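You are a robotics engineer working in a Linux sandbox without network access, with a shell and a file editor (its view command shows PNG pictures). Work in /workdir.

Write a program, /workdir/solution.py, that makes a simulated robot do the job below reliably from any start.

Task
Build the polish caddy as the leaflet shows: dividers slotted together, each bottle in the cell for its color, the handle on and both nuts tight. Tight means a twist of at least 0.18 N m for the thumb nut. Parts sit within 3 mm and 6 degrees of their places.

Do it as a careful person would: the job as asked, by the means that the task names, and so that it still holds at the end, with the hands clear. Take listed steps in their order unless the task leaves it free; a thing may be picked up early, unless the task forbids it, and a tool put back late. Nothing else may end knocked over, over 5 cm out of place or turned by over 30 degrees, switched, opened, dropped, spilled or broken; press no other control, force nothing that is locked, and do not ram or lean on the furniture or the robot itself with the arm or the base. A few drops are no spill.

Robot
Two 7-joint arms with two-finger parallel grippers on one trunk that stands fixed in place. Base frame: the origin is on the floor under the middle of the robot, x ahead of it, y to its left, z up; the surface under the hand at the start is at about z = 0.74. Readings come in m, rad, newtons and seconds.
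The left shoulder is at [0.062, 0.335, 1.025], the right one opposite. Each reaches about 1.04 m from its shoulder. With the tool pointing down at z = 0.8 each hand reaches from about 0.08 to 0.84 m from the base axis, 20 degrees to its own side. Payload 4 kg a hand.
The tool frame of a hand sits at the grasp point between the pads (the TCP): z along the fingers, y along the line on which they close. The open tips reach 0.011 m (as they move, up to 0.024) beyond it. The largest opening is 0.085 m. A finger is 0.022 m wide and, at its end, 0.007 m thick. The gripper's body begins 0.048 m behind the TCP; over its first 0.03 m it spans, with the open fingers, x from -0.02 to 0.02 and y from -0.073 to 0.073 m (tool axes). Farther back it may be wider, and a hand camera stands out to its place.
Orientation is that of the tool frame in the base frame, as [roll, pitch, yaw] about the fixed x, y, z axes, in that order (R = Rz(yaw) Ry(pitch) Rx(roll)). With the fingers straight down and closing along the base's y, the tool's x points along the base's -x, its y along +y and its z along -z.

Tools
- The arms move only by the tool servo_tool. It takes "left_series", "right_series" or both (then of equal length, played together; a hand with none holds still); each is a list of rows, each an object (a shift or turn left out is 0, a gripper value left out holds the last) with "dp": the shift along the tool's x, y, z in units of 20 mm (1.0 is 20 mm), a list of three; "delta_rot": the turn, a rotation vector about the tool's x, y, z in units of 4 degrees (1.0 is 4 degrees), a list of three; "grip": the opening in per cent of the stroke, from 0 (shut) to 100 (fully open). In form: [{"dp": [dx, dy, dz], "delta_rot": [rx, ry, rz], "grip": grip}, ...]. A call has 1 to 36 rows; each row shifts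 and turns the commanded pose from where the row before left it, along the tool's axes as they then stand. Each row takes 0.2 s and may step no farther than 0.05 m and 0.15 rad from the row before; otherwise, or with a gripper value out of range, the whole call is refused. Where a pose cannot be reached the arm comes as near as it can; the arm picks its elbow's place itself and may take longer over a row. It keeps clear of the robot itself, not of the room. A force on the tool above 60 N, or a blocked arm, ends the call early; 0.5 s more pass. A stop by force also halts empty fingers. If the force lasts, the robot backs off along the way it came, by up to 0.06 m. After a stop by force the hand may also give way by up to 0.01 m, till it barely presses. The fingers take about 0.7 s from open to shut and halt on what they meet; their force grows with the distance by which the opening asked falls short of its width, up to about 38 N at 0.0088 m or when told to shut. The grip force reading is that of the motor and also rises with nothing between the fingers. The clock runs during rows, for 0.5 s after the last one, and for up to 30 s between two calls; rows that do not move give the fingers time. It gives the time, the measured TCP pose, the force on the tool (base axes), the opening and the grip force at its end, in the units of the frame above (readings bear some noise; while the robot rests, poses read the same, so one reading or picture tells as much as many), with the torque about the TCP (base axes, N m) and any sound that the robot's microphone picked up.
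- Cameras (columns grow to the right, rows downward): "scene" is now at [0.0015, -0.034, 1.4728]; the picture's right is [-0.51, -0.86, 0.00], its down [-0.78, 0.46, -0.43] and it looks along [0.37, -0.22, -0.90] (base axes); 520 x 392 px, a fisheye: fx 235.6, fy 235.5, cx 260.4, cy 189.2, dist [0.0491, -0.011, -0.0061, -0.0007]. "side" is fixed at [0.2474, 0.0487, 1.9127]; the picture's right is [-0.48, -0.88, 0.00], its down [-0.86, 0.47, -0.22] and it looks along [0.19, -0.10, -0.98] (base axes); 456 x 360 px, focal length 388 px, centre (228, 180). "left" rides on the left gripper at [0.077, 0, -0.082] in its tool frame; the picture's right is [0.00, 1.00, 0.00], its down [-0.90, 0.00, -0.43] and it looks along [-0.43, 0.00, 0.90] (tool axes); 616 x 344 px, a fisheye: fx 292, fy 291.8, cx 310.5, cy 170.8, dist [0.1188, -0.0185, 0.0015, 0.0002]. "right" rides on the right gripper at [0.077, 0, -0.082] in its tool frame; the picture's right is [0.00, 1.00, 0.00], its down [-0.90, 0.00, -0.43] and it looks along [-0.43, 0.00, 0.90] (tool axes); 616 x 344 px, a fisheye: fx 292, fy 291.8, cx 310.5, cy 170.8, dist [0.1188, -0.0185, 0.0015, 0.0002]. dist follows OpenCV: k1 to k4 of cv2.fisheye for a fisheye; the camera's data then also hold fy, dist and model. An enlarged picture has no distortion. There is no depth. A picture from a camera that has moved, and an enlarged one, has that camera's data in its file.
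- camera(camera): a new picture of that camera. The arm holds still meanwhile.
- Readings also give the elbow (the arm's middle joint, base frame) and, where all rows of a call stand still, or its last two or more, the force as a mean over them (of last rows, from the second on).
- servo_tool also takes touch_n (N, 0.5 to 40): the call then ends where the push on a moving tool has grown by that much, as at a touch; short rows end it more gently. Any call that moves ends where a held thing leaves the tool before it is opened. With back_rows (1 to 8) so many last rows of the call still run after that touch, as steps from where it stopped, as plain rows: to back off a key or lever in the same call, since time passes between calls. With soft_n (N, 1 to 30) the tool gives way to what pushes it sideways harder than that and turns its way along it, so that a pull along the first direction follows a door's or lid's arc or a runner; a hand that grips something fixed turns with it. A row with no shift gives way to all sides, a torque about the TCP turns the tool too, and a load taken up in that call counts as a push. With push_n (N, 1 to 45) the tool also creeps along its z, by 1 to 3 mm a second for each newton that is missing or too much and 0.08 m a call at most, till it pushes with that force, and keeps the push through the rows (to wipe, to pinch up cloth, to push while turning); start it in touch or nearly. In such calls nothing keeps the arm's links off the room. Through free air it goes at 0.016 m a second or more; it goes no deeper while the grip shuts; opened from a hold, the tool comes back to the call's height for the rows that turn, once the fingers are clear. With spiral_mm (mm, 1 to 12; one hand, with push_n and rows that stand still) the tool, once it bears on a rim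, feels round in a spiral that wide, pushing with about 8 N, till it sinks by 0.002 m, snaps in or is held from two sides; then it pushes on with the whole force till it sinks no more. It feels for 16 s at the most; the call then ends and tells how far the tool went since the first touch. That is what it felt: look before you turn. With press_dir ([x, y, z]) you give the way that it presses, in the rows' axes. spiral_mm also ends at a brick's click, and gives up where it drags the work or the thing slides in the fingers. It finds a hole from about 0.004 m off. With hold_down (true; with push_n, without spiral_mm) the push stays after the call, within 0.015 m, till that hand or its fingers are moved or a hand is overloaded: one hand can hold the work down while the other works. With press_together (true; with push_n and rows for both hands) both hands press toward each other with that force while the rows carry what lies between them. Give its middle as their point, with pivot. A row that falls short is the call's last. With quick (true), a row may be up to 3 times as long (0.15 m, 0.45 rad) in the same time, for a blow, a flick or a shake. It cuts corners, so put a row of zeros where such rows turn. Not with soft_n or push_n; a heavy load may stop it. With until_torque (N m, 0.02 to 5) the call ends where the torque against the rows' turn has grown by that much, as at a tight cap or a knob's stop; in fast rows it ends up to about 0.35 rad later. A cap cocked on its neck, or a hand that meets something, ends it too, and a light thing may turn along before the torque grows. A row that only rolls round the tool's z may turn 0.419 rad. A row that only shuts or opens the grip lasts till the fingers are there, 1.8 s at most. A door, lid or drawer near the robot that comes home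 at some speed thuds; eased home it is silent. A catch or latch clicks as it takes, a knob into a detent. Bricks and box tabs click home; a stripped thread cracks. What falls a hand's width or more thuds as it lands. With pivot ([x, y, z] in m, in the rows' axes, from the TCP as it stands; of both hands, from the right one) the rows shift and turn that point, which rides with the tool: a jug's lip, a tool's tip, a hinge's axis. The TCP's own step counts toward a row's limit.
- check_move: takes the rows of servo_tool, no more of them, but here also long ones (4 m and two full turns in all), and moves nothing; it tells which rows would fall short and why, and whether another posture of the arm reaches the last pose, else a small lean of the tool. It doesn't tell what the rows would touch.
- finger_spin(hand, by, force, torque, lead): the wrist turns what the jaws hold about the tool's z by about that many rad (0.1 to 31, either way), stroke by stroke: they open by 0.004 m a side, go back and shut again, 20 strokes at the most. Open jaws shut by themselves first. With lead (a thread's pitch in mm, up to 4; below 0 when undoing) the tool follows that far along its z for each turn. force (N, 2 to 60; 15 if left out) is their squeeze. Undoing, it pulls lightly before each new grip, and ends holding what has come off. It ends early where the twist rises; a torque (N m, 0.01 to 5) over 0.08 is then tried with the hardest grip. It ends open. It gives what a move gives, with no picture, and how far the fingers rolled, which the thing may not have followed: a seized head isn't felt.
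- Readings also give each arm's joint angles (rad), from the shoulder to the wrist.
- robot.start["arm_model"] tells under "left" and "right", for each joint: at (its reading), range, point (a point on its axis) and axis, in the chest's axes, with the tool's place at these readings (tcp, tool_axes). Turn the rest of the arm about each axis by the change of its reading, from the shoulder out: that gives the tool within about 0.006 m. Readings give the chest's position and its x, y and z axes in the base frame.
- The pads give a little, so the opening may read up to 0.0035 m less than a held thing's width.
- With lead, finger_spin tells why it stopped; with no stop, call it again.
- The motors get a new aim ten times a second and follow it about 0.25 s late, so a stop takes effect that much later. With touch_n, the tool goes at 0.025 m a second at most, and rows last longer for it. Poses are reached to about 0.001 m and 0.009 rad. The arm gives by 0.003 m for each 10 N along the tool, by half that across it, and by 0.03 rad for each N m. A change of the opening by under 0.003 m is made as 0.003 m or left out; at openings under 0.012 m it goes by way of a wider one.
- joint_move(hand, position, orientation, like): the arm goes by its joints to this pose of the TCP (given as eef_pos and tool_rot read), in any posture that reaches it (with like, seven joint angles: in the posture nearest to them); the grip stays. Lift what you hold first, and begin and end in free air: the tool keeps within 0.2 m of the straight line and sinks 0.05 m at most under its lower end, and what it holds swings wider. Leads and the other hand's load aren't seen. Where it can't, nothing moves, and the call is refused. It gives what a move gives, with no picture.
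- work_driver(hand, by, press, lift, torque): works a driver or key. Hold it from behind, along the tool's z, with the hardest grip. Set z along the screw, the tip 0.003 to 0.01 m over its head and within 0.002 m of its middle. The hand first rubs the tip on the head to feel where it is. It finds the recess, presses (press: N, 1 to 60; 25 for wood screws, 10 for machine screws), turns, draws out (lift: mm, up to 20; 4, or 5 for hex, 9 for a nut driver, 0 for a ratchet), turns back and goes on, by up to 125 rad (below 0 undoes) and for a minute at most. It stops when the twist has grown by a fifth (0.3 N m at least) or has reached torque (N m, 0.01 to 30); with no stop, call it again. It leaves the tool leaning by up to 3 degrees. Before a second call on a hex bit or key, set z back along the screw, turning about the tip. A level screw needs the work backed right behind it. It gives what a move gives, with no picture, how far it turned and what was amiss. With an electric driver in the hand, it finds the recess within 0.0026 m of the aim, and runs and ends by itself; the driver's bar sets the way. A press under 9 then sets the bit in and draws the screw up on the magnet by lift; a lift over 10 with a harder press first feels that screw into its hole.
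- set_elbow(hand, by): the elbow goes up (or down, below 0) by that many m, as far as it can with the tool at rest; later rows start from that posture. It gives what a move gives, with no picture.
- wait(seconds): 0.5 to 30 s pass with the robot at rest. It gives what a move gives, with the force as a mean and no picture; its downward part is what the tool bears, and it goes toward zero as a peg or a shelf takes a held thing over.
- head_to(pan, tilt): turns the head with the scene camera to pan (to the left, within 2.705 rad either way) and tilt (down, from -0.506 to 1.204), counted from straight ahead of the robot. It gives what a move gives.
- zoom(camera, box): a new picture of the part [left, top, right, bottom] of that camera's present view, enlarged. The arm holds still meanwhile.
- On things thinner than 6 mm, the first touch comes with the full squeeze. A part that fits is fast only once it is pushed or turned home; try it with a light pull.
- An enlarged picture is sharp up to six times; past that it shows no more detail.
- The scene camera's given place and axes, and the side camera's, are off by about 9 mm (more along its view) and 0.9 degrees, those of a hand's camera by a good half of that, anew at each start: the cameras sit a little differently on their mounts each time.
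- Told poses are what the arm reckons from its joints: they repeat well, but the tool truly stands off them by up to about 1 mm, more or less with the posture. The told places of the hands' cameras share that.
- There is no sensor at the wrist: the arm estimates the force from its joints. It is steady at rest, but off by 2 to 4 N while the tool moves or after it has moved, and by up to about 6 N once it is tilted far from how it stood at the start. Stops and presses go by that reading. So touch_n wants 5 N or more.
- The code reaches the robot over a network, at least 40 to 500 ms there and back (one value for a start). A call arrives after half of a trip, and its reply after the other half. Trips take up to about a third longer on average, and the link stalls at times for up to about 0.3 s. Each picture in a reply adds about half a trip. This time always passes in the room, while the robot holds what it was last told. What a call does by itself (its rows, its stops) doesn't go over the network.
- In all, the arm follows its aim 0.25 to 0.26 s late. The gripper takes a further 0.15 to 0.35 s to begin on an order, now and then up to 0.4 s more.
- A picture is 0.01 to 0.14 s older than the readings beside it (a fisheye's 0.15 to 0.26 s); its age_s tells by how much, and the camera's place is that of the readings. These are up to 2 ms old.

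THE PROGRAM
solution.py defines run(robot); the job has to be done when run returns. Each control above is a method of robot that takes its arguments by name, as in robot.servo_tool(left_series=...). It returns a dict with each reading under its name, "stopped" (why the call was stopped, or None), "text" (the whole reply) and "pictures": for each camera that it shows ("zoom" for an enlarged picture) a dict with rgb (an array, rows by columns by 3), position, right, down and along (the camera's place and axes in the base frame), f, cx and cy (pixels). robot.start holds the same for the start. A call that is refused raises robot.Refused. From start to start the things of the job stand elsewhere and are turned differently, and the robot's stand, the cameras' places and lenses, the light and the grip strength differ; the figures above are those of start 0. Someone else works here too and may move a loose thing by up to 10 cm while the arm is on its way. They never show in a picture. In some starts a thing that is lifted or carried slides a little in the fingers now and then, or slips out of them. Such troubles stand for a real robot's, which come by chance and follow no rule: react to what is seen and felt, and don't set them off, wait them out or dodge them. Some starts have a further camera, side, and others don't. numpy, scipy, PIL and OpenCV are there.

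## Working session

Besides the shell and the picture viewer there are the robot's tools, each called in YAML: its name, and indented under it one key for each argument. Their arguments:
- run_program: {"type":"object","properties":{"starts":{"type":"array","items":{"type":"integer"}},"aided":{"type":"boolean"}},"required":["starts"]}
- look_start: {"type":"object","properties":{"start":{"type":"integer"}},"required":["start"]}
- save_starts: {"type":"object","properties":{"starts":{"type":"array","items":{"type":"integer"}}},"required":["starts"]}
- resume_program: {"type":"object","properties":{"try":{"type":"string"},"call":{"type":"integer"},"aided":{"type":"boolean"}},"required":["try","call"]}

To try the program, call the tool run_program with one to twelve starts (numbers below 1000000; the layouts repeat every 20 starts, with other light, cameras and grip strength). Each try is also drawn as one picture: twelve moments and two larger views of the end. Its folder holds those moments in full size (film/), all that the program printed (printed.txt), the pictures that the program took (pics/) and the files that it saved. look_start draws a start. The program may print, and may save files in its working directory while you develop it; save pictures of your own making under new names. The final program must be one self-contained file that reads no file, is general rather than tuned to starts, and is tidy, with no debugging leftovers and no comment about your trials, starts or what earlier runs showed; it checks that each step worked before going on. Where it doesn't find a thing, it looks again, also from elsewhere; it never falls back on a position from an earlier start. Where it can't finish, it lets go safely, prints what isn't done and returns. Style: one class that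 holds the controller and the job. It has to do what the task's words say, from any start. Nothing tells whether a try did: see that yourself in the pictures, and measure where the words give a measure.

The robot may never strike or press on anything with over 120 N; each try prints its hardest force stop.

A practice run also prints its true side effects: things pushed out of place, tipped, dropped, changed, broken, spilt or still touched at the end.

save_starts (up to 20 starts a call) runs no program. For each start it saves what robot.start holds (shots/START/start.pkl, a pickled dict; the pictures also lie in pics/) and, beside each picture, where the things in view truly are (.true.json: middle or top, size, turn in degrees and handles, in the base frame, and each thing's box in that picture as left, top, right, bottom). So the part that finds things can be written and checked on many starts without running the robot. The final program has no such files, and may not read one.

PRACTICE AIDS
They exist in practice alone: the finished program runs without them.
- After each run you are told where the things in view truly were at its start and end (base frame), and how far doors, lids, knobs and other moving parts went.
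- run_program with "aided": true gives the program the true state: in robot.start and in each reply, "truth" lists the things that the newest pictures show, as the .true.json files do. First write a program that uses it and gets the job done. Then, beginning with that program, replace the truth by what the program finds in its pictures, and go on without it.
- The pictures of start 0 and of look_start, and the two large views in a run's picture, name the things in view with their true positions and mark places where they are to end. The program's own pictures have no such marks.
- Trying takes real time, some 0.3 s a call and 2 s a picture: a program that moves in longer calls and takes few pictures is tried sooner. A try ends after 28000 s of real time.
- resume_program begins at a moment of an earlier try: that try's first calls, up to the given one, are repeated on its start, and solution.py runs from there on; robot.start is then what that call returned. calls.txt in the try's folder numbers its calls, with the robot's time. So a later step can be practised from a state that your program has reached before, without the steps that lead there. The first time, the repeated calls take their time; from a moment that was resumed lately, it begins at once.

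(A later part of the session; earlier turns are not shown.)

View /workdir/v/a.png

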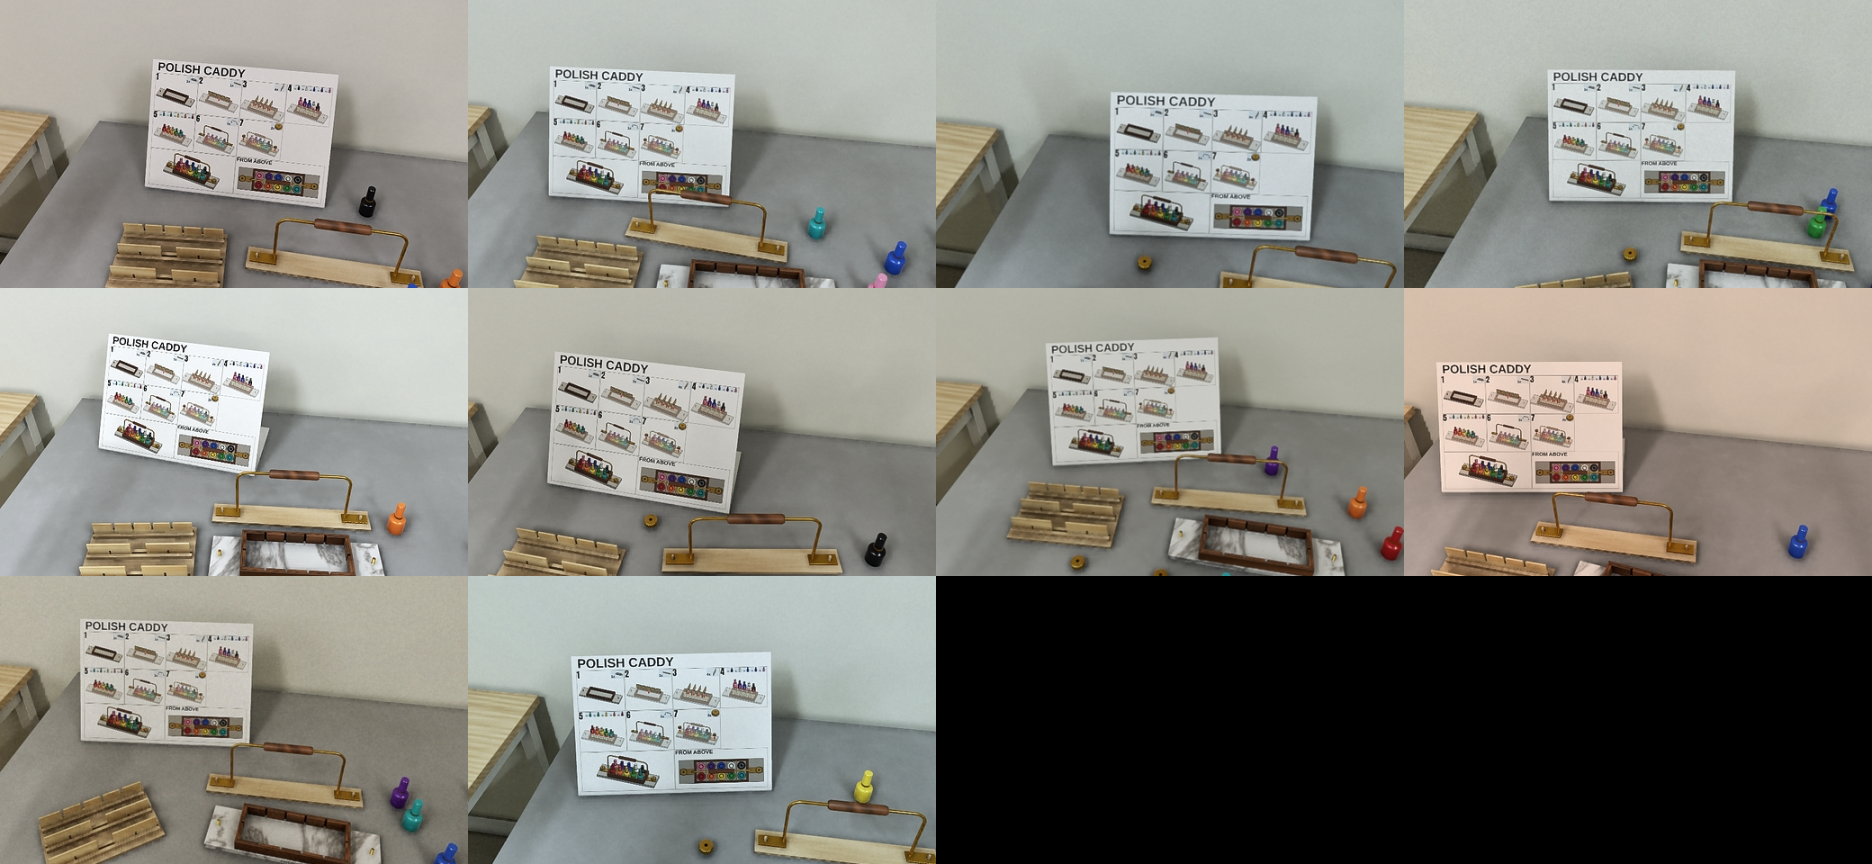

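View /workdir/v/b.png

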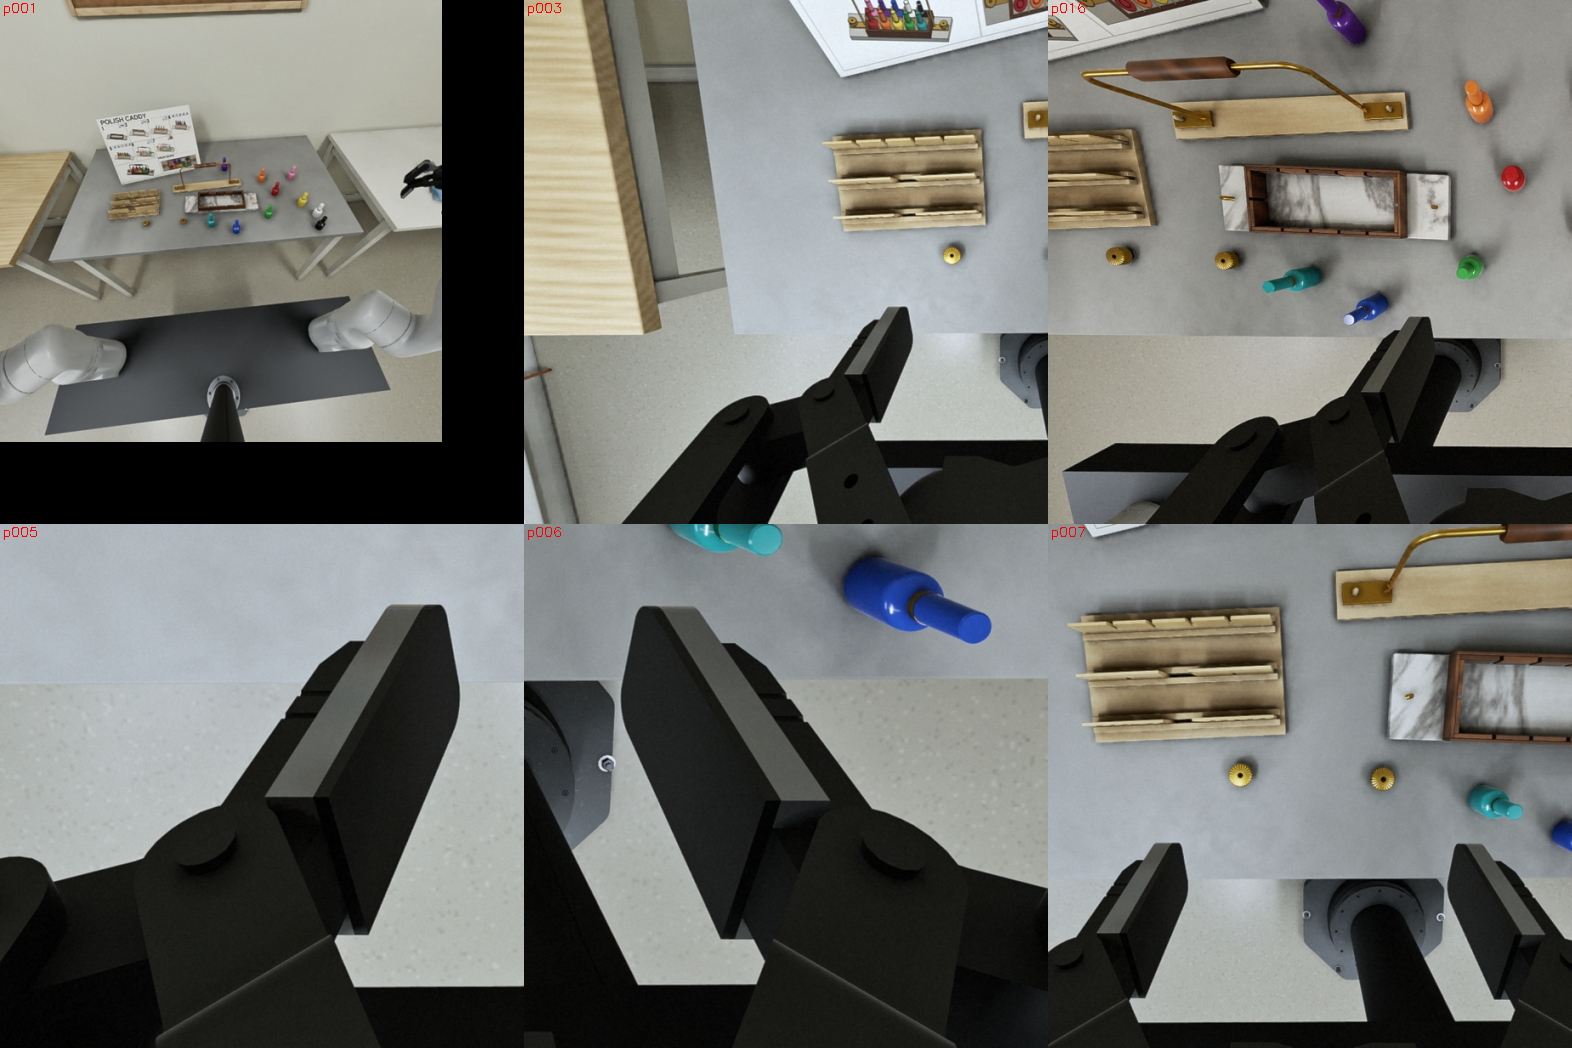

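```bash
cd /workdir && ls && cat lib0.py
```

```text
e1.py
e2.py
e3.py
e4.py
geo.py
he0.npy
he0b.npy
lib0.py
mos.py
pics
runs
shots
solution.py
start0
t1.py
t2.py
t3.py
t4.py
t5.py
v
import numpy as np, cv2, pickle, time
from scipy.spatial.transform import Rotation as Rot
DOWN=np.diag([-1.0,1.0,-1.0])
def Rz(a): return Rot.from_euler('z',a).as_matrix()
def Rx(a): return Rot.from_euler('x',a).as_matrix()
def Ry(a): return Rot.from_euler('y',a).as_matrix()
def project(pic,P):
    P=np.asarray(P,float); d=P-np.asarray(pic['position'])
    x,y,z=d@np.asarray(pic['right']),d@np.asarray(pic['down']),d@np.asarray(pic['along'])
    if pic.get('model')=='fisheye':
        r=np.hypot(x,y)+1e-12; t=np.arctan2(r,z); k=pic['dist']
        s=t*(1+k[0]*t**2+k[1]*t**4+k[2]*t**6+k[3]*t**8)/r
        return np.stack([pic['cx']+pic['f']*x*s,pic['cy']+pic['fy']*y*s],-1)
    return np.stack([pic['cx']+pic['f']*x/z,pic['cy']+pic['f']*y/z],-1)
class Ctl:
    def __init__(s,robot):
        s.robot=robot; s.last=robot.start; s.n=0
    def call(s,name,**k):
        r=getattr(s.robot,name)(**k)
        if 'left_eef_pos' in r: s.last=r
        return r
    def pose(s,h):
        return np.array(s.last[h+'_eef_pos']),Rot.from_euler('xyz',s.last[h+'_tool_rot']).as_matrix()
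    def rows(s,p,R,p1,R1,step=0.04,rstep=0.14,grip=None):
        rv=Rot.from_matrix(R.T@R1).as_rotvec()
        n=int(max(1,np.ceil(np.linalg.norm(p1-p)/step),np.ceil(np.linalg.norm(rv)/rstep)))
        out=[]
        for i in range(n):
            Ri=R@Rot.from_rotvec(rv*i/n).as_matrix()
            row={'dp':(Ri.T@(p1-p)/n/0.02).tolist(),'delta_rot':(rv/n/np.radians(4)).tolist()}
            if grip is not None: row['grip']=grip
            out.append(row)
        return out
    def move(s,h,p1,R1=None,step=0.04,grip=None,**k):
        p,R=s.pose(h); R1=R if R1 is None else R1; p1=np.array(p1,float)
        rows=s.rows(p,R,p1,R1,step,grip=grip)
        for i in range(0,len(rows),36):
            r=s.call('servo_tool',**{h+'_series':rows[i:i+36]},**k)
            if r['stopped']: break
        p,R=s.pose(h)
        print(h,'move',np.round(p1,4),'err mm',np.round((p-p1)*1e3,1),'rot',np.round(np.degrees(Rot.from_matrix(R@R1.T).as_rotvec()),2),'F',r[h+'_ft_force'],'w',r[h+'_width'],r['stopped'],r['time_s'])
        return r
    def grip(s,h,g,n=1):
        r=s.call('servo_tool',**{h+'_series':[{'grip':g}]*n})
        print(h,'grip',g,r[h+'_width'],r[h+'_gripper_force'],r[h+'_ft_force'],r['time_s'])
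        return r
    def zoom(s,cam,box):
        return s.call('zoom',camera=cam,box=[int(round(b)) for b in box])['pictures']['zoom']
    def cam(s,cam):
        return s.call('camera',camera=cam)['pictures'][cam]
    def camera_now(s,h):
        p,R=s.pose(h); pic=dict(s.robot.start['pictures'][h]); pic.pop('rgb')
        p0=np.array(s.robot.start[h+'_eef_pos']); R0=Rot.from_euler('xyz',s.robot.start[h+'_tool_rot']).as_matrix()
        pic['position']=p+R@R0.T@(pic['position']-p0)
        for k in ('right','down','along'): pic[k]=R@R0.T@pic[k]
        return pic
    def look(s,h,P,size):
        cam=s.camera_now(h); uv=project(cam,P); r=size/2/np.linalg.norm(np.array(P)-cam['position'])*cam['f']
        H,W=s.robot.start['pictures'][h]['rgb'].shape[:2]
        box=[max(0,uv[0]-r),max(0,uv[1]-r),min(W,uv[0]+r),min(H,uv[1]+r)]
        try: return s.keep(h,s.zoom(h,box))
        except s.robot.Refused as e: print('refused',box,e)
    def keep(s,h,pic):
        pic=dict(pic); pic['hand']=h; pic['tcp']=s.pose(h); pic['width']=s.last[h+'_width']; pic['q']=s.last[h+'_joint angles']
        pickle.dump(pic,open(f'p{s.n:03d}.pkl','wb')); cv2.imwrite(f'p{s.n:03d}.png',pic['rgb'][:,:,::-1]); s.n+=1
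        return pic
    def aim(s,h,P,dist,yaw,tilt=0.0,roll=0.0):
        R=Rz(yaw)@Ry(tilt)@Rx(roll)@DOWN
        along=R@np.array([-0.43,0,0.903])
        return s.move(h,np.array(P)-dist*along-R@np.array([0.077,0,-0.082]),R)
    def shoulder(s,h): return np.array(s.robot.start['arm_model'][h]['point'][1])+s.robot.start['chest position']
    def heading(s,R):
        z=R[:,2]; ax=np.cross([0,0,-1.0],z); n=np.linalg.norm(ax)
        lean=ax/max(n,1e-9)*np.arctan2(n,-z[2]); x=Rot.from_rotvec(-lean).apply(R[:,0])
        return np.arctan2(x[1],x[0]),lean
    def orient(s,yaw,lean=(0,0,0)):
        return Rot.from_rotvec(lean).as_matrix()@Rz(yaw)@np.diag([1.0,-1,-1])
    def az(s,h,p):
        d=np.array(p)-s.shoulder(h); return np.arctan2(d[1],d[0])
    def go(s,h,p1,R1=None,step=0.04,grip=None,quiet=False,**k):
        wrap=lambda a:(a+np.pi)%(2*np.pi)-np.pi
        p,R=s.pose(h); R1=R if R1 is None else R1; p1=np.array(p1,float)
        y0,l0=s.heading(R); y1,l1=s.heading(R1)
        q7=s.last[h+'_joint angles'][6]*s.robot.start['arm_model'][h]['axis'][6][2]
        t0=q7+wrap(y0-s.az(h,p)-q7); t1=wrap(y1-s.az(h,p1))
        dy=t1-t0+wrap(s.az(h,p1)-s.az(h,p))
        n=int(max(1,np.ceil(np.linalg.norm(p1-p)/step),np.ceil((abs(dy)+np.linalg.norm(l1-l0))/0.14)))
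        rows=[]; pa,Ra=p,R
        for i in range(1,n+1):
            pb=p+(p1-p)*i/n; Rb=s.orient(y0+dy*i/n,l0+(l1-l0)*i/n)
            row={'dp':(Ra.T@(pb-pa)/0.02).tolist(),'delta_rot':(Rot.from_matrix(Ra.T@Rb).as_rotvec()/np.radians(4)).tolist()}
            if grip is not None: row['grip']=grip
            rows.append(row); pa,Ra=pb,Rb
        for i in range(0,len(rows),36):
            r=s.call('servo_tool',**{h+'_series':rows[i:i+36]},**k)
            if r['stopped']: break
        p,R=s.pose(h)
        if not quiet: print(h,'go',np.round(p1,4),'err',np.round((p-p1)*1e3,1),np.round(np.degrees(Rot.from_matrix(R@R1.T).as_rotvec()),2),'F',r[h+'_ft_force'],'q',np.round(r[h+'_joint angles'],2),r['stopped'],r['time_s'])
        return r
    def nudge(s,h,d,rot=(0,0,0),n=1,**k):
        R=s.pose(h)[1]
        return s.call('servo_tool',**{h+'_series':[{'dp':(R.T@np.array(d)/0.02/n).tolist(),'delta_rot':(R.T@np.array(rot)/np.radians(4)/n).tolist()}]*n},**k)
```

```bash
cd /workdir && cat geo.py mos.py e4.py && cat t5.py && ls runs && ls shots/0 shots/0/pics && cat shots/0/pics/*scene.true.json | head -80
```

```text
from lib0 import *
import glob
from scipy.ndimage import map_coordinates, gaussian_filter1d
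from scipy.optimize import least_squares
from mos import mosaic
def load(run,idx): return [pickle.load(open(f'runs/{run}/p{i:03d}.pkl','rb')) for i in idx]
def corrected(pic,he):
    """he: shift (3) and rotation (3) of the camera in tool axes"""
    R=pic['tcp'][1]; q=dict(pic); D=Rot.from_rotvec(R@he[3:6]).as_matrix()
    q['position']=pic['position']+R@he[:3]
    for k in ('right','down','along'): q[k]=D@pic[k]
    return q
def ortho(pic,c,yaw,w,h,z,res=0.001):
    u,v=np.meshgrid(np.arange(-w/2,w/2,res),np.arange(-h/2,h/2,res))
    ex=np.array([np.cos(yaw),np.sin(yaw)]); ey=np.array([-ex[1],ex[0]])
    P=np.dstack([c[0]+u*ex[0]-v*ey[0],c[1]+u*ex[1]-v*ey[1],np.full_like(u,z)])
    m=project(pic,P).astype(np.float32)
    return cv2.remap(pic['rgb'][:,:,::-1].copy(),m[...,0],m[...,1],cv2.INTER_CUBIC)
def box_edges(boxes,counts):
    """boxes: (n,7) lo,hi,r -> points on fillet axes, tangent, n1, n2, r"""
    out=[]
    for b,cnt in zip(boxes,counts):
        lo,hi,r=b[:3],b[3:6],b[6]
        for a in range(3):
            i,j=(a+1)%3,(a+2)%3; n=cnt[a]
            for si in(-1,1):
                for sj in(-1,1):
                    e=np.zeros((n,13)); m=min(0.0015,(hi[a]-lo[a])/3)
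                    e[:,a]=lo[a]+m+(np.arange(n)+.5)/n*(hi[a]-lo[a]-2*m)
                    e[:,i]=hi[i]-r if si>0 else lo[i]+r; e[:,j]=hi[j]-r if sj>0 else lo[j]+r
                    e[:,3+a]=1; e[:,6+i]=si; e[:,9+j]=sj; e[:,12]=r; out.append(e)
    return np.vstack(out)
def hits(o,D,boxes):
    """distance along rays to the nearest box"""
    with np.errstate(divide='ignore',invalid='ignore'):
        a=(boxes[None,:,:3]-o)/D[:,None]; b=(boxes[None,:,3:6]-o)/D[:,None]
    t0=np.minimum(a,b).max(2); t1=np.maximum(a,b).min(2)
    return np.where((t0<t1)&(t1>0),t0,np.inf).min(1)
def outline(E,o):
    V=E[:,:3]-o; N=np.cross(V,E[:,3:6]); N/=np.linalg.norm(N,axis=1)[:,None]
    N*=np.sign((N*(E[:,6:9]+E[:,9:12])).sum(1))[:,None]
    return E[:,:3]+N*E[:,12:13],N
def chroma(rgb):
    f=rgb.astype(np.float32); return f
def profile_edge(img,uv,n,reach,sign=None,sig=1.0):
    s=np.arange(-reach-3,reach+3.01,0.5)
    X=uv[:,None]+n[:,None]*s[None,:,None]
    prof=map_coordinates(img,[X[...,1],X[...,0]],order=1,mode='nearest')
    g=gaussian_filter1d(prof,sig*2,axis=1,order=1)*2
    g=np.abs(g) if sign is None else g*sign
    k=g[:,6:-6].argmax(1)+6; i=np.arange(len(k))
    a,b,c=g[i,k-1],g[i,k],g[i,k+1]; den=a-2*b+c
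    d=np.where(den<-1e-9,0.5*(a-c)/np.minimum(den,-1e-9),0).clip(-1,1)
    return s[k]+d*0.5,b
import sys,cv2,numpy as np
def mosaic(files,out,cols=2,scale=1.0,label=True):
    ims=[cv2.imread(f) if isinstance(f,str) else f for f in files]
    ims=[cv2.resize(i,None,fx=scale,fy=scale,interpolation=cv2.INTER_CUBIC if scale>1 else cv2.INTER_AREA) for i in ims]
    h=max(i.shape[0] for i in ims); w=max(i.shape[1] for i in ims)
    rows=(len(ims)+cols-1)//cols
    M=np.zeros((rows*h,cols*w,3),np.uint8)
    for k,i in enumerate(ims):
        i=i.copy()
        if label and isinstance(files[k],str): cv2.putText(i,files[k].split('/')[-1][:-4],(2,12),0,0.45,(0,0,255),1)
        M[k//cols*h:k//cols*h+i.shape[0],k%cols*w:k%cols*w+i.shape[1]]=i
    cv2.imwrite(out,M)
if __name__=='__main__':
    mosaic(sys.argv[4:],sys.argv[1],int(sys.argv[2]),float(sys.argv[3]))
def run(robot):
    c=Ctl(robot); d=np.radians
    T=[t for t in robot.start['truth'] if t['name']=='caddy base']
    park={'left':[0.3,0.55,1.08],'right':[0.3,-0.55,1.08]}
    for h in ('left','right'):
        c.go(h,park[h],c.orient(c.az(h,park[h])))
    c.call('head_to',pan=0.15,tilt=0.62)
    r=robot.zoom(camera='scene',box=[150,120,370,290]); c.keep('left',r['pictures']['zoom'])   #0
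    c.call('head_to',pan=-0.1,tilt=0.98)
    r=robot.zoom(camera='scene',box=[80,40,440,340]); c.keep('left',r['pictures']['zoom'])   #1
    T+=[t for t in r['truth'] if t['name']=='caddy base']
    C=np.array(T[0]['centre'])
    for h,s in (('left',1),('right',-1)):
        c.go(h,[0.55,0.2 if s>0 else -0.35,1.08],c.orient(0,[0,-d(18),0]))
        c.keep(h,c.cam(h))                      #2 / 15
        c.keep(h,c.zoom(h,[0,0,344,344]))
        c.keep(h,c.zoom(h,[272,0,616,344]))
        c.keep(h,c.zoom(h,[100,195,240,335]))   #5 / 18
        c.keep(h,c.zoom(h,[380,195,520,335]))
        c.keep(h,c.zoom(h,[140,4,480,344]))     #7 / 20
        S=c.shoulder(h); v=C[:2]-S[:2]; n=np.linalg.norm(v); P=S[:2]+v/n*min(n,0.66)
        for z in (0.93,1.01):
            for a in (-80,0,80):
                c.go(h,[P[0],P[1],z],c.orient(c.az(h,C)+d(a*(1 if z<1 else -1))))
                c.look(h,C,0.30)                #8..13 / 21..26
        c.keep(h,c.cam(h))
        c.go(h,park[h],c.orient(c.az(h,park[h])))
from geo import *
np.set_printoptions(precision=2,suppress=True,linewidth=200)
exec(open('t2.py').read().split('x=x0.copy()')[0].replace("load('005_start0',range(28))","load('006_start0',range(25))"))
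exec(open('t2.py').read().split('x=x0.copy()')[1].split('for reach,free')[0])
allp,allc=pics,chan
x=np.r_[0.3647,-0.0805,np.radians(89.6),0.778,0.1075,0.0475,0.0985,0.0385,0.755,0.0008,0.04,0.002,0,-0.0022,-0.0075,0.004,0.004,0.005]
steps=np.cumsum([(0,0,0),(0,0,0),(0,1,0),(0,0.3,0),(0,0.3,0),(0,0.3,0),(0,-0.3,0),(0,-0.3,0),(0.3,0,0),(0.3,0,0),(0.3,0,0),(-0.5,0,0),(-0.5,0,0),(0,0,-3),(0,0,-3),(0,0,-3),(0,0,-10),(0,0,10),(2,0,0),(0,-2,0),(0,0,0),(-2,0,0),(0,2,0),(0,0,-5),(0,0,0)],0)
def gn(x,free,reaches):
    for reach in reaches:
        obs=assoc(x,reach)
        for it in range(3):
            r=res(x,obs); J=np.array([(res(x+np.eye(len(x))[k]*1e-5,obs)-r)/1e-2 for k in free]).T
            w=1/(1+(r/(reach/5))**2); x=x.copy(); x[free]-=1e-3*np.linalg.solve(J.T@(J*w[:,None])+1e-4*np.eye(len(free)),J.T@(w*r))
    return x,np.median(np.abs(r))
pics,chan=allp[:1],allc[:1]; x,_=gn(x,[0,1,2,14],[3,2,1,.6]); print(x*1e3)
out=[]
for k in range(25):
    pics,chan=allp[k:k+1],allc[k:k+1]
    y,e=gn(x,[0,1,2,14],[1.5,1,.6]); p=pics[0]
    t,R=p['tcp']; C=np.c_[p['right'],p['down'],p['along']]; C0=np.array([[0,1,0],[-0.9029,0,-0.4298],[-0.4298,0,0.9029]]).T
    Rc=C@C0.T; tc=p['position']-Rc@[0.077,0,-0.0824]
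    dy=(y-x)*1e3; corr=np.array([-dy[0]+dy[2]*0.02,-dy[1]+dy[2]*0.035,-dy[14]])
    true=tc*1e3+corr
    out.append(np.r_[true-tc*1e3,true-t*1e3,true-steps[k]])
    print(k,'true-cam',corr,'yaw',dy[2].round(2),'true-eef',true-t*1e3,'true-cmd',true-steps[k]-[330,-60,830],'res',e.round(3),'camrot',Rot.from_matrix(Rc@np.diag([1,-1,-1])).as_rotvec()*1e3)
print(np.std(out,0))
002_start0
003_start0
004_start1
005_start0
006_start0
007_start0
007_start1
007_start2
007_start3
007_start4
007_start5
007_start6
007_start7
007_start8
007_start9
shots/0:
pics
start.pkl

shots/0/pics:
000_left.json
000_left.png
000_left.true.json
000_right.json
000_right.png
000_right.true.json
000_scene.json
000_scene.png
000_scene.true.json
000_side.json
000_side.png
000_side.true.json
{"time_s": 0.0, "things": [{"name": "caddy base", "centre": [0.365, -0.08, 0.759], "size": [0.336, 0.095, 0.038], "yaw": 89.0, "tilt": 0, "foot_top_z": [0.74, 0.778], "box": [169, 159, 268, 226]}, {"name": "long divider", "centre": [0.612, 0.225, 0.767], "size": [0.206, 0.003, 0.038], "yaw": -84.0, "tilt": 0, "foot_top_z": [0.748, 0.786], "box": [96, 157, 140, 187]}, {"name": "short divider", "centre": [0.557, 0.278, 0.767], "size": [0.086, 0.003, 0.038], "yaw": -84.0, "tilt": 0, "foot_top_z": [0.748, 0.786], "box": [99, 181, 121, 197]}, {"name": "short divider", "centre": [0.568, 0.162, 0.767], "size": [0.086, 0.003, 0.038], "yaw": -84.0, "tilt": 0, "foot_top_z": [0.748, 0.786], "box": [125, 166, 147, 181]}, {"name": "short divider", "centre": [0.507, 0.273, 0.767], "size": [0.086, 0.003, 0.038], "yaw": -84.0, "tilt": 0, "foot_top_z": [0.748, 0.786], "box": [102, 191, 125, 207]}, {"name": "short divider", "centre": [0.518, 0.158, 0.767], "size": [0.086, 0.003, 0.038], "yaw": -84.0, "tilt": 0, "foot_top_z": [0.748, 0.786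], "box": [128, 174, 152, 190]}, {"name": "gel polish bottle", "centre": [0.36, -0.448, 0.778], "size": [0.033, 0.033, 0.077], "yaw": 141.0, "tilt": 0, "foot_top_z": [0.74, 0.817], "box": [302, 134, 314, 152]}, {"name": "gel polish bottle", "centre": [0.575, -0.31, 0.778], "size": [0.033, 0.033, 0.077], "yaw": 156.0, "tilt": 0, "foot_top_z": [0.74, 0.817], "box": [243, 109, 252, 126]}, {"name": "gel polish bottle", "centre": [0.298, -0.569, 0.778], "size": [0.033, 0.033, 0.077], "yaw": 84.0, "tilt": 0, "foot_top_z": [0.74, 0.817], "box": [336, 134, 349, 152]}, {"name": "gel polish bottle", "centre": [0.393, -0.374, 0.778], "size": [0.033, 0.033, 0.077], "yaw": 101.0, "tilt": 0, "foot_top_z": [0.74, 0.817], "box": [282, 136, 292, 153]}, {"name": "gel polish bottle", "centre": [0.458, -0.414, 0.778], "size": [0.033, 0.033, 0.077], "yaw": -82.0, "tilt": 0, "foot_top_z": [0.74, 0.817], "box": [281, 119, 291, 137]}, {"name": "gel polish bottle", "centre": [0.46, -0.267, 0.778], "size": [0.033, 0.033, 0.077], "yaw": -147.0, "tilt": 0, "foot_top_z": [0.74, 0.817], "box": [248, 133, 257, 152]}, {"name": "gel polish bottle", "centre": [0.493, -0.327, 0.778], "size": [0.033, 0.033, 0.077], "yaw": -20.0, "tilt": 0, "foot_top_z": [0.74, 0.817], "box": [258, 121, 267, 139]}, {"name": "gel polish bottle", "centre": [0.532, -0.226, 0.778], "size": [0.033, 0.033, 0.077], "yaw": 26.0, "tilt": 0, "foot_top_z": [0.74, 0.817], "box": [229, 125, 238, 142]}, {"name": "gel polish bottle", "centre": [0.464, -0.12, 0.778], "size": [0.033, 0.033, 0.077], "yaw": 131.0, "tilt": 0, "foot_top_z": [0.74, 0.817], "box": [211, 151, 221, 168]}, {"name": "gel polish bottle", "centre": [0.76, -0.178, 0.778], "size": [0.033, 0.033, 0.077], "yaw": -148.0, "tilt": 0, "foot_top_z": [0.74, 0.817], "box": [195,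 93, 205, 112]}]}
```

```bash
cd /workdir && python3 mos.py v/a.png 3 0.8 runs/007_start0/p001.png runs/007_start0/p003.png runs/007_start0/p004.png runs/007_start0/p016.png runs/007_start0/p017.png runs/007_start0/p007.png && python3 mos.py v/b.png 5 0.55 runs/005_start0/p0{28,29,30,31,32,33,34,35,36,37,38,39,40,41,42}.png
```

```text
(no output)
```

View /workdir/v/a.png

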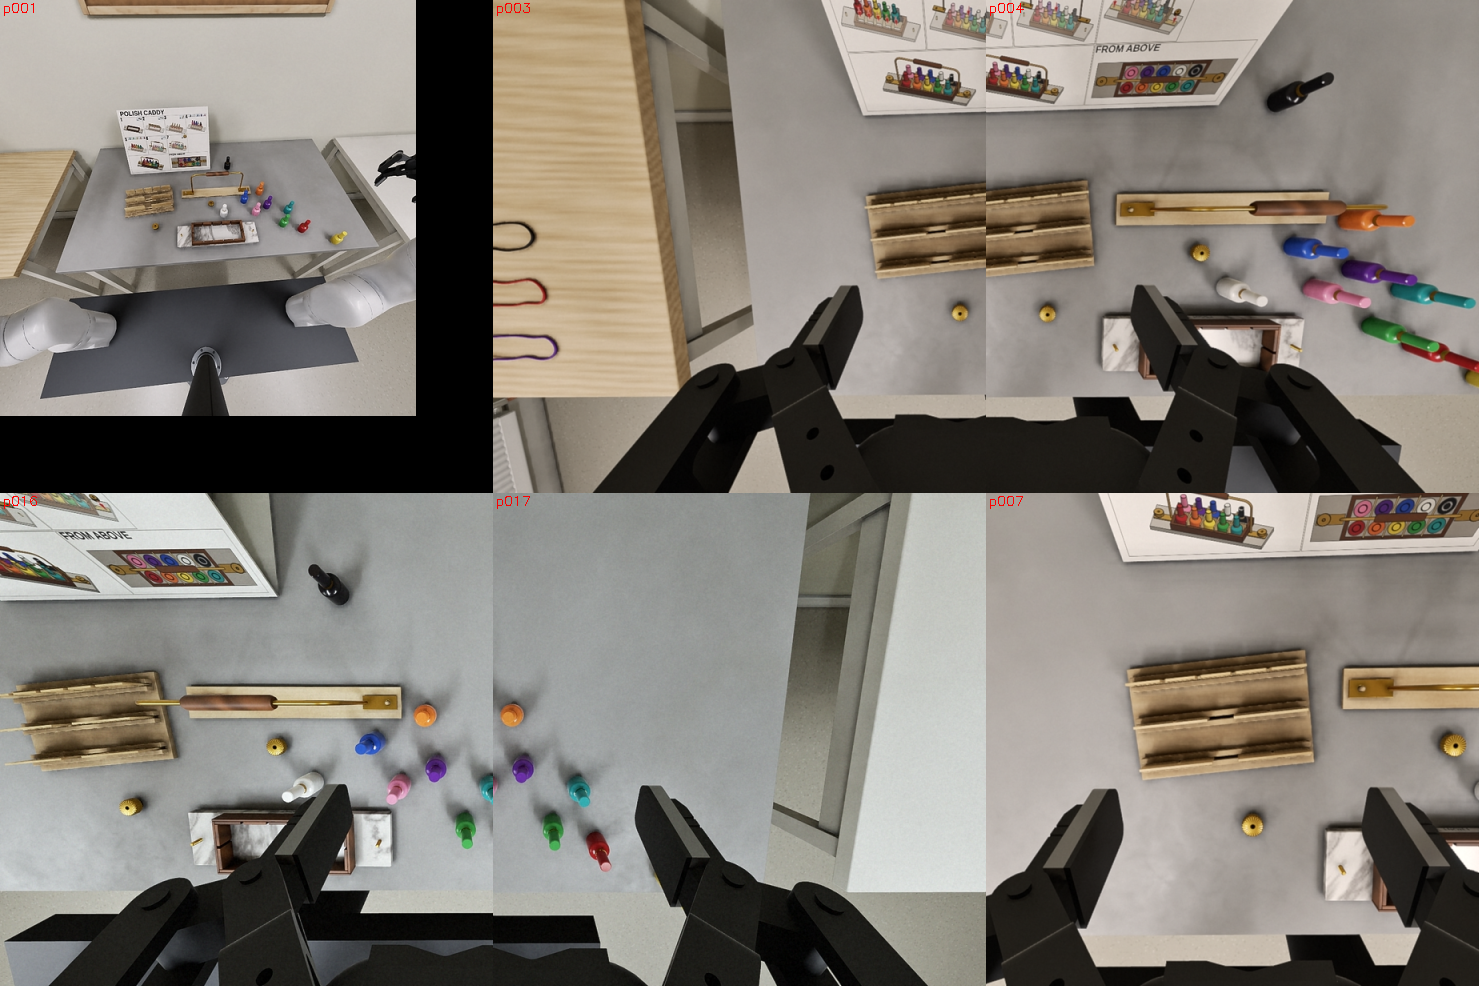

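View /workdir/v/b.png

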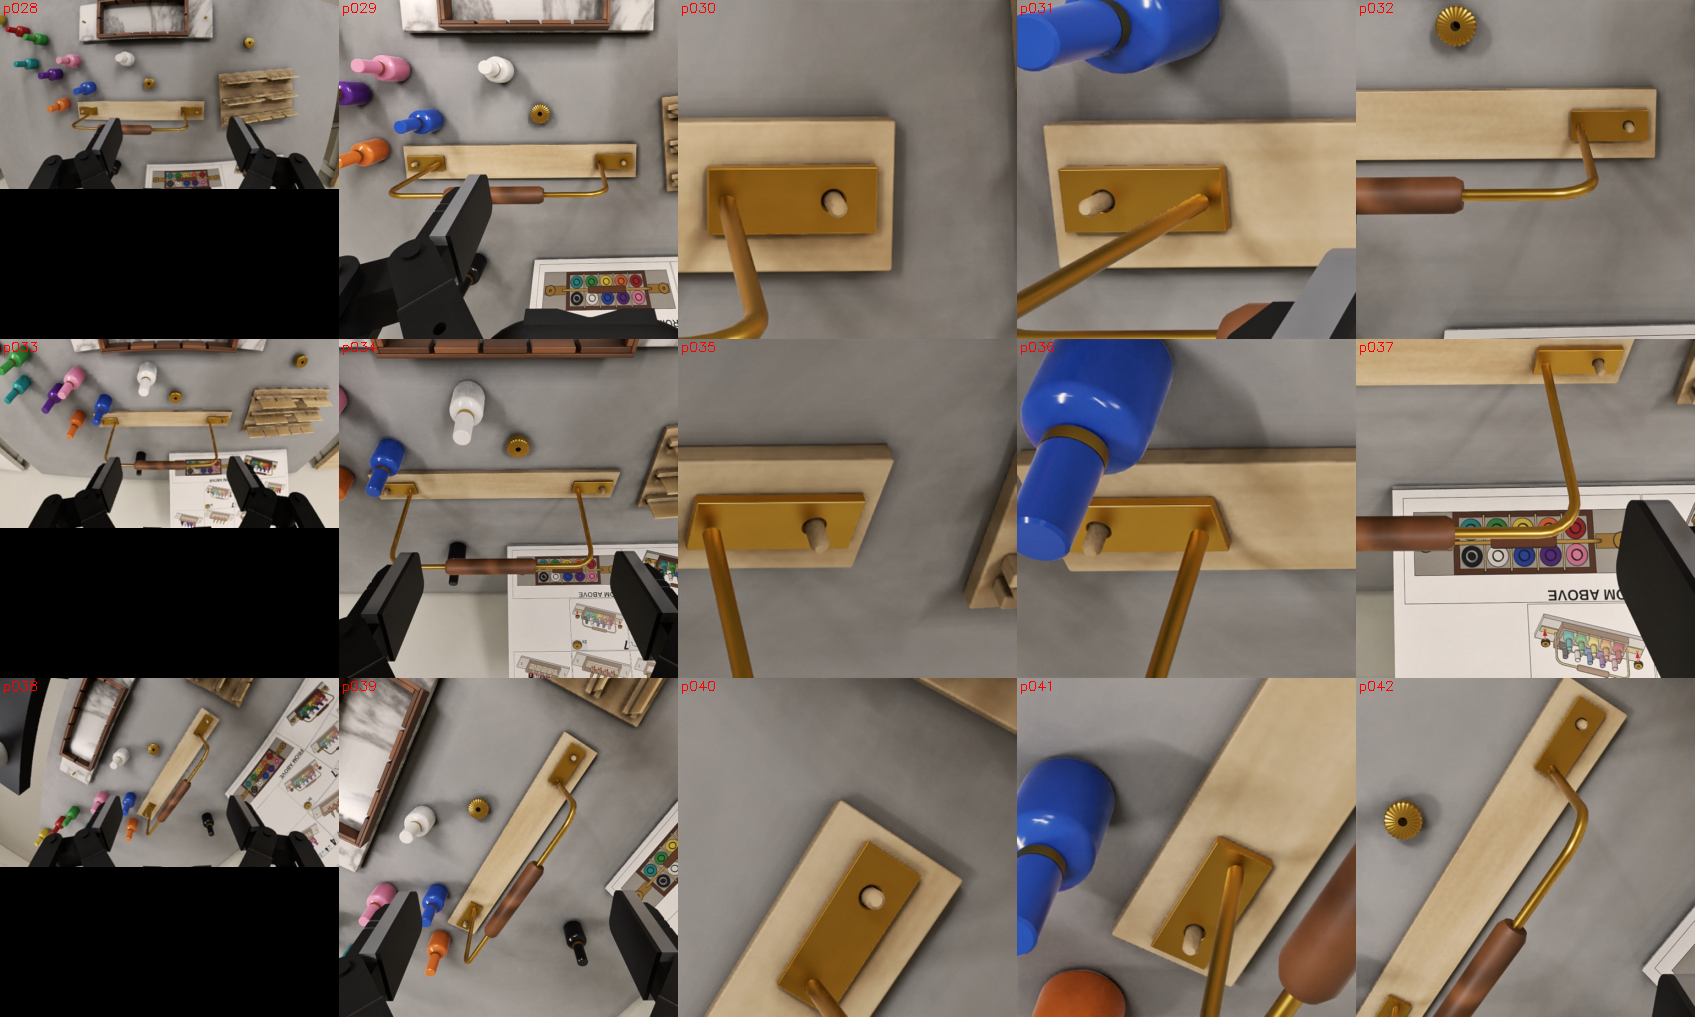

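```bash
cd /workdir && python3 mos.py v/a.png 4 0.7 runs/005_start0/p0{44,45,46,48,49,50,52,53}.png && python3 mos.py v/b.png 4 0.7 runs/005_start0/p0{01,02,03,04,08,09,15,16}.png; cat e2.py e1.py | head -60
```

```text
def run(robot):
    c=Ctl(robot); h='left'; d=np.radians
    c.move('right',[0.3,-0.55,1.05],DOWN)
    C=np.array([0.365,-0.08,0.765])
    for yaw,tilt,dist in ((0,d(25),0.30),(0,0,0.28),(d(-90),0,0.28),(d(-180),0,0.28),(d(-90),d(25),0.26)):
        c.aim(h,C,dist,yaw,tilt)
        c.keep(h,c.cam(h))
        c.look(h,C,0.26)
        c.look(h,C+[0,0.125,0],0.11)
        c.look(h,C+[0,-0.125,0],0.11)
        c.look(h,C+[0.04,0.0,0],0.08)
    c.aim(h,C+[0,0.1,0],0.18,0,d(25))
    c.look(h,C+[0,0.1,0.01],0.03); c.look(h,C+[0,0.145,0.0],0.04); c.look(h,C+[0.04,0.06,0.01],0.03)
    c.move(h,[0.4,0.1,1.0],DOWN)
    # handle
    H=np.array([0.58,-0.075,0.80])
    for yaw,tilt,dist in ((0,d(25),0.36),(0,d(-25),0.34),(d(-60),0,0.34)):
        c.aim(h,H,dist,yaw,tilt)
        c.keep(h,c.cam(h))
        c.look(h,H,0.36)
        c.look(h,H+[0,0.13,-0.04],0.10)
        c.look(h,H+[0,-0.13,-0.04],0.10)
        c.look(h,H+[0,0.06,0.06],0.16)
    c.move(h,[0.45,0.15,1.0],DOWN)
    K=np.array([0.56,0.22,0.765])
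    for yaw,tilt,dist in ((0,d(25),0.30),(0,d(-25),0.28),(d(-84),0,0.26)):
        c.aim(h,K,dist,yaw,tilt)
        c.keep(h,c.cam(h))
        c.look(h,K,0.27)
        c.look(h,K+[-0.05,0.055,0],0.11)
        c.look(h,K+[0.05,0.055,0],0.11)
def run(robot):
    c=Ctl(robot)
    c.move('left',[0.3,0.55,1.05],DOWN)
    c.move('right',[0.3,-0.55,1.05],DOWN)
    c.call('head_to',pan=0.22,tilt=0.62)
    p=c.cam('scene')
    c.zoom('scene',[200,120,330,250])
    for y in (150,180,210):
        for x in (205,240,275):
            c.zoom('scene',[x,y-5,x+45,y+35])
```

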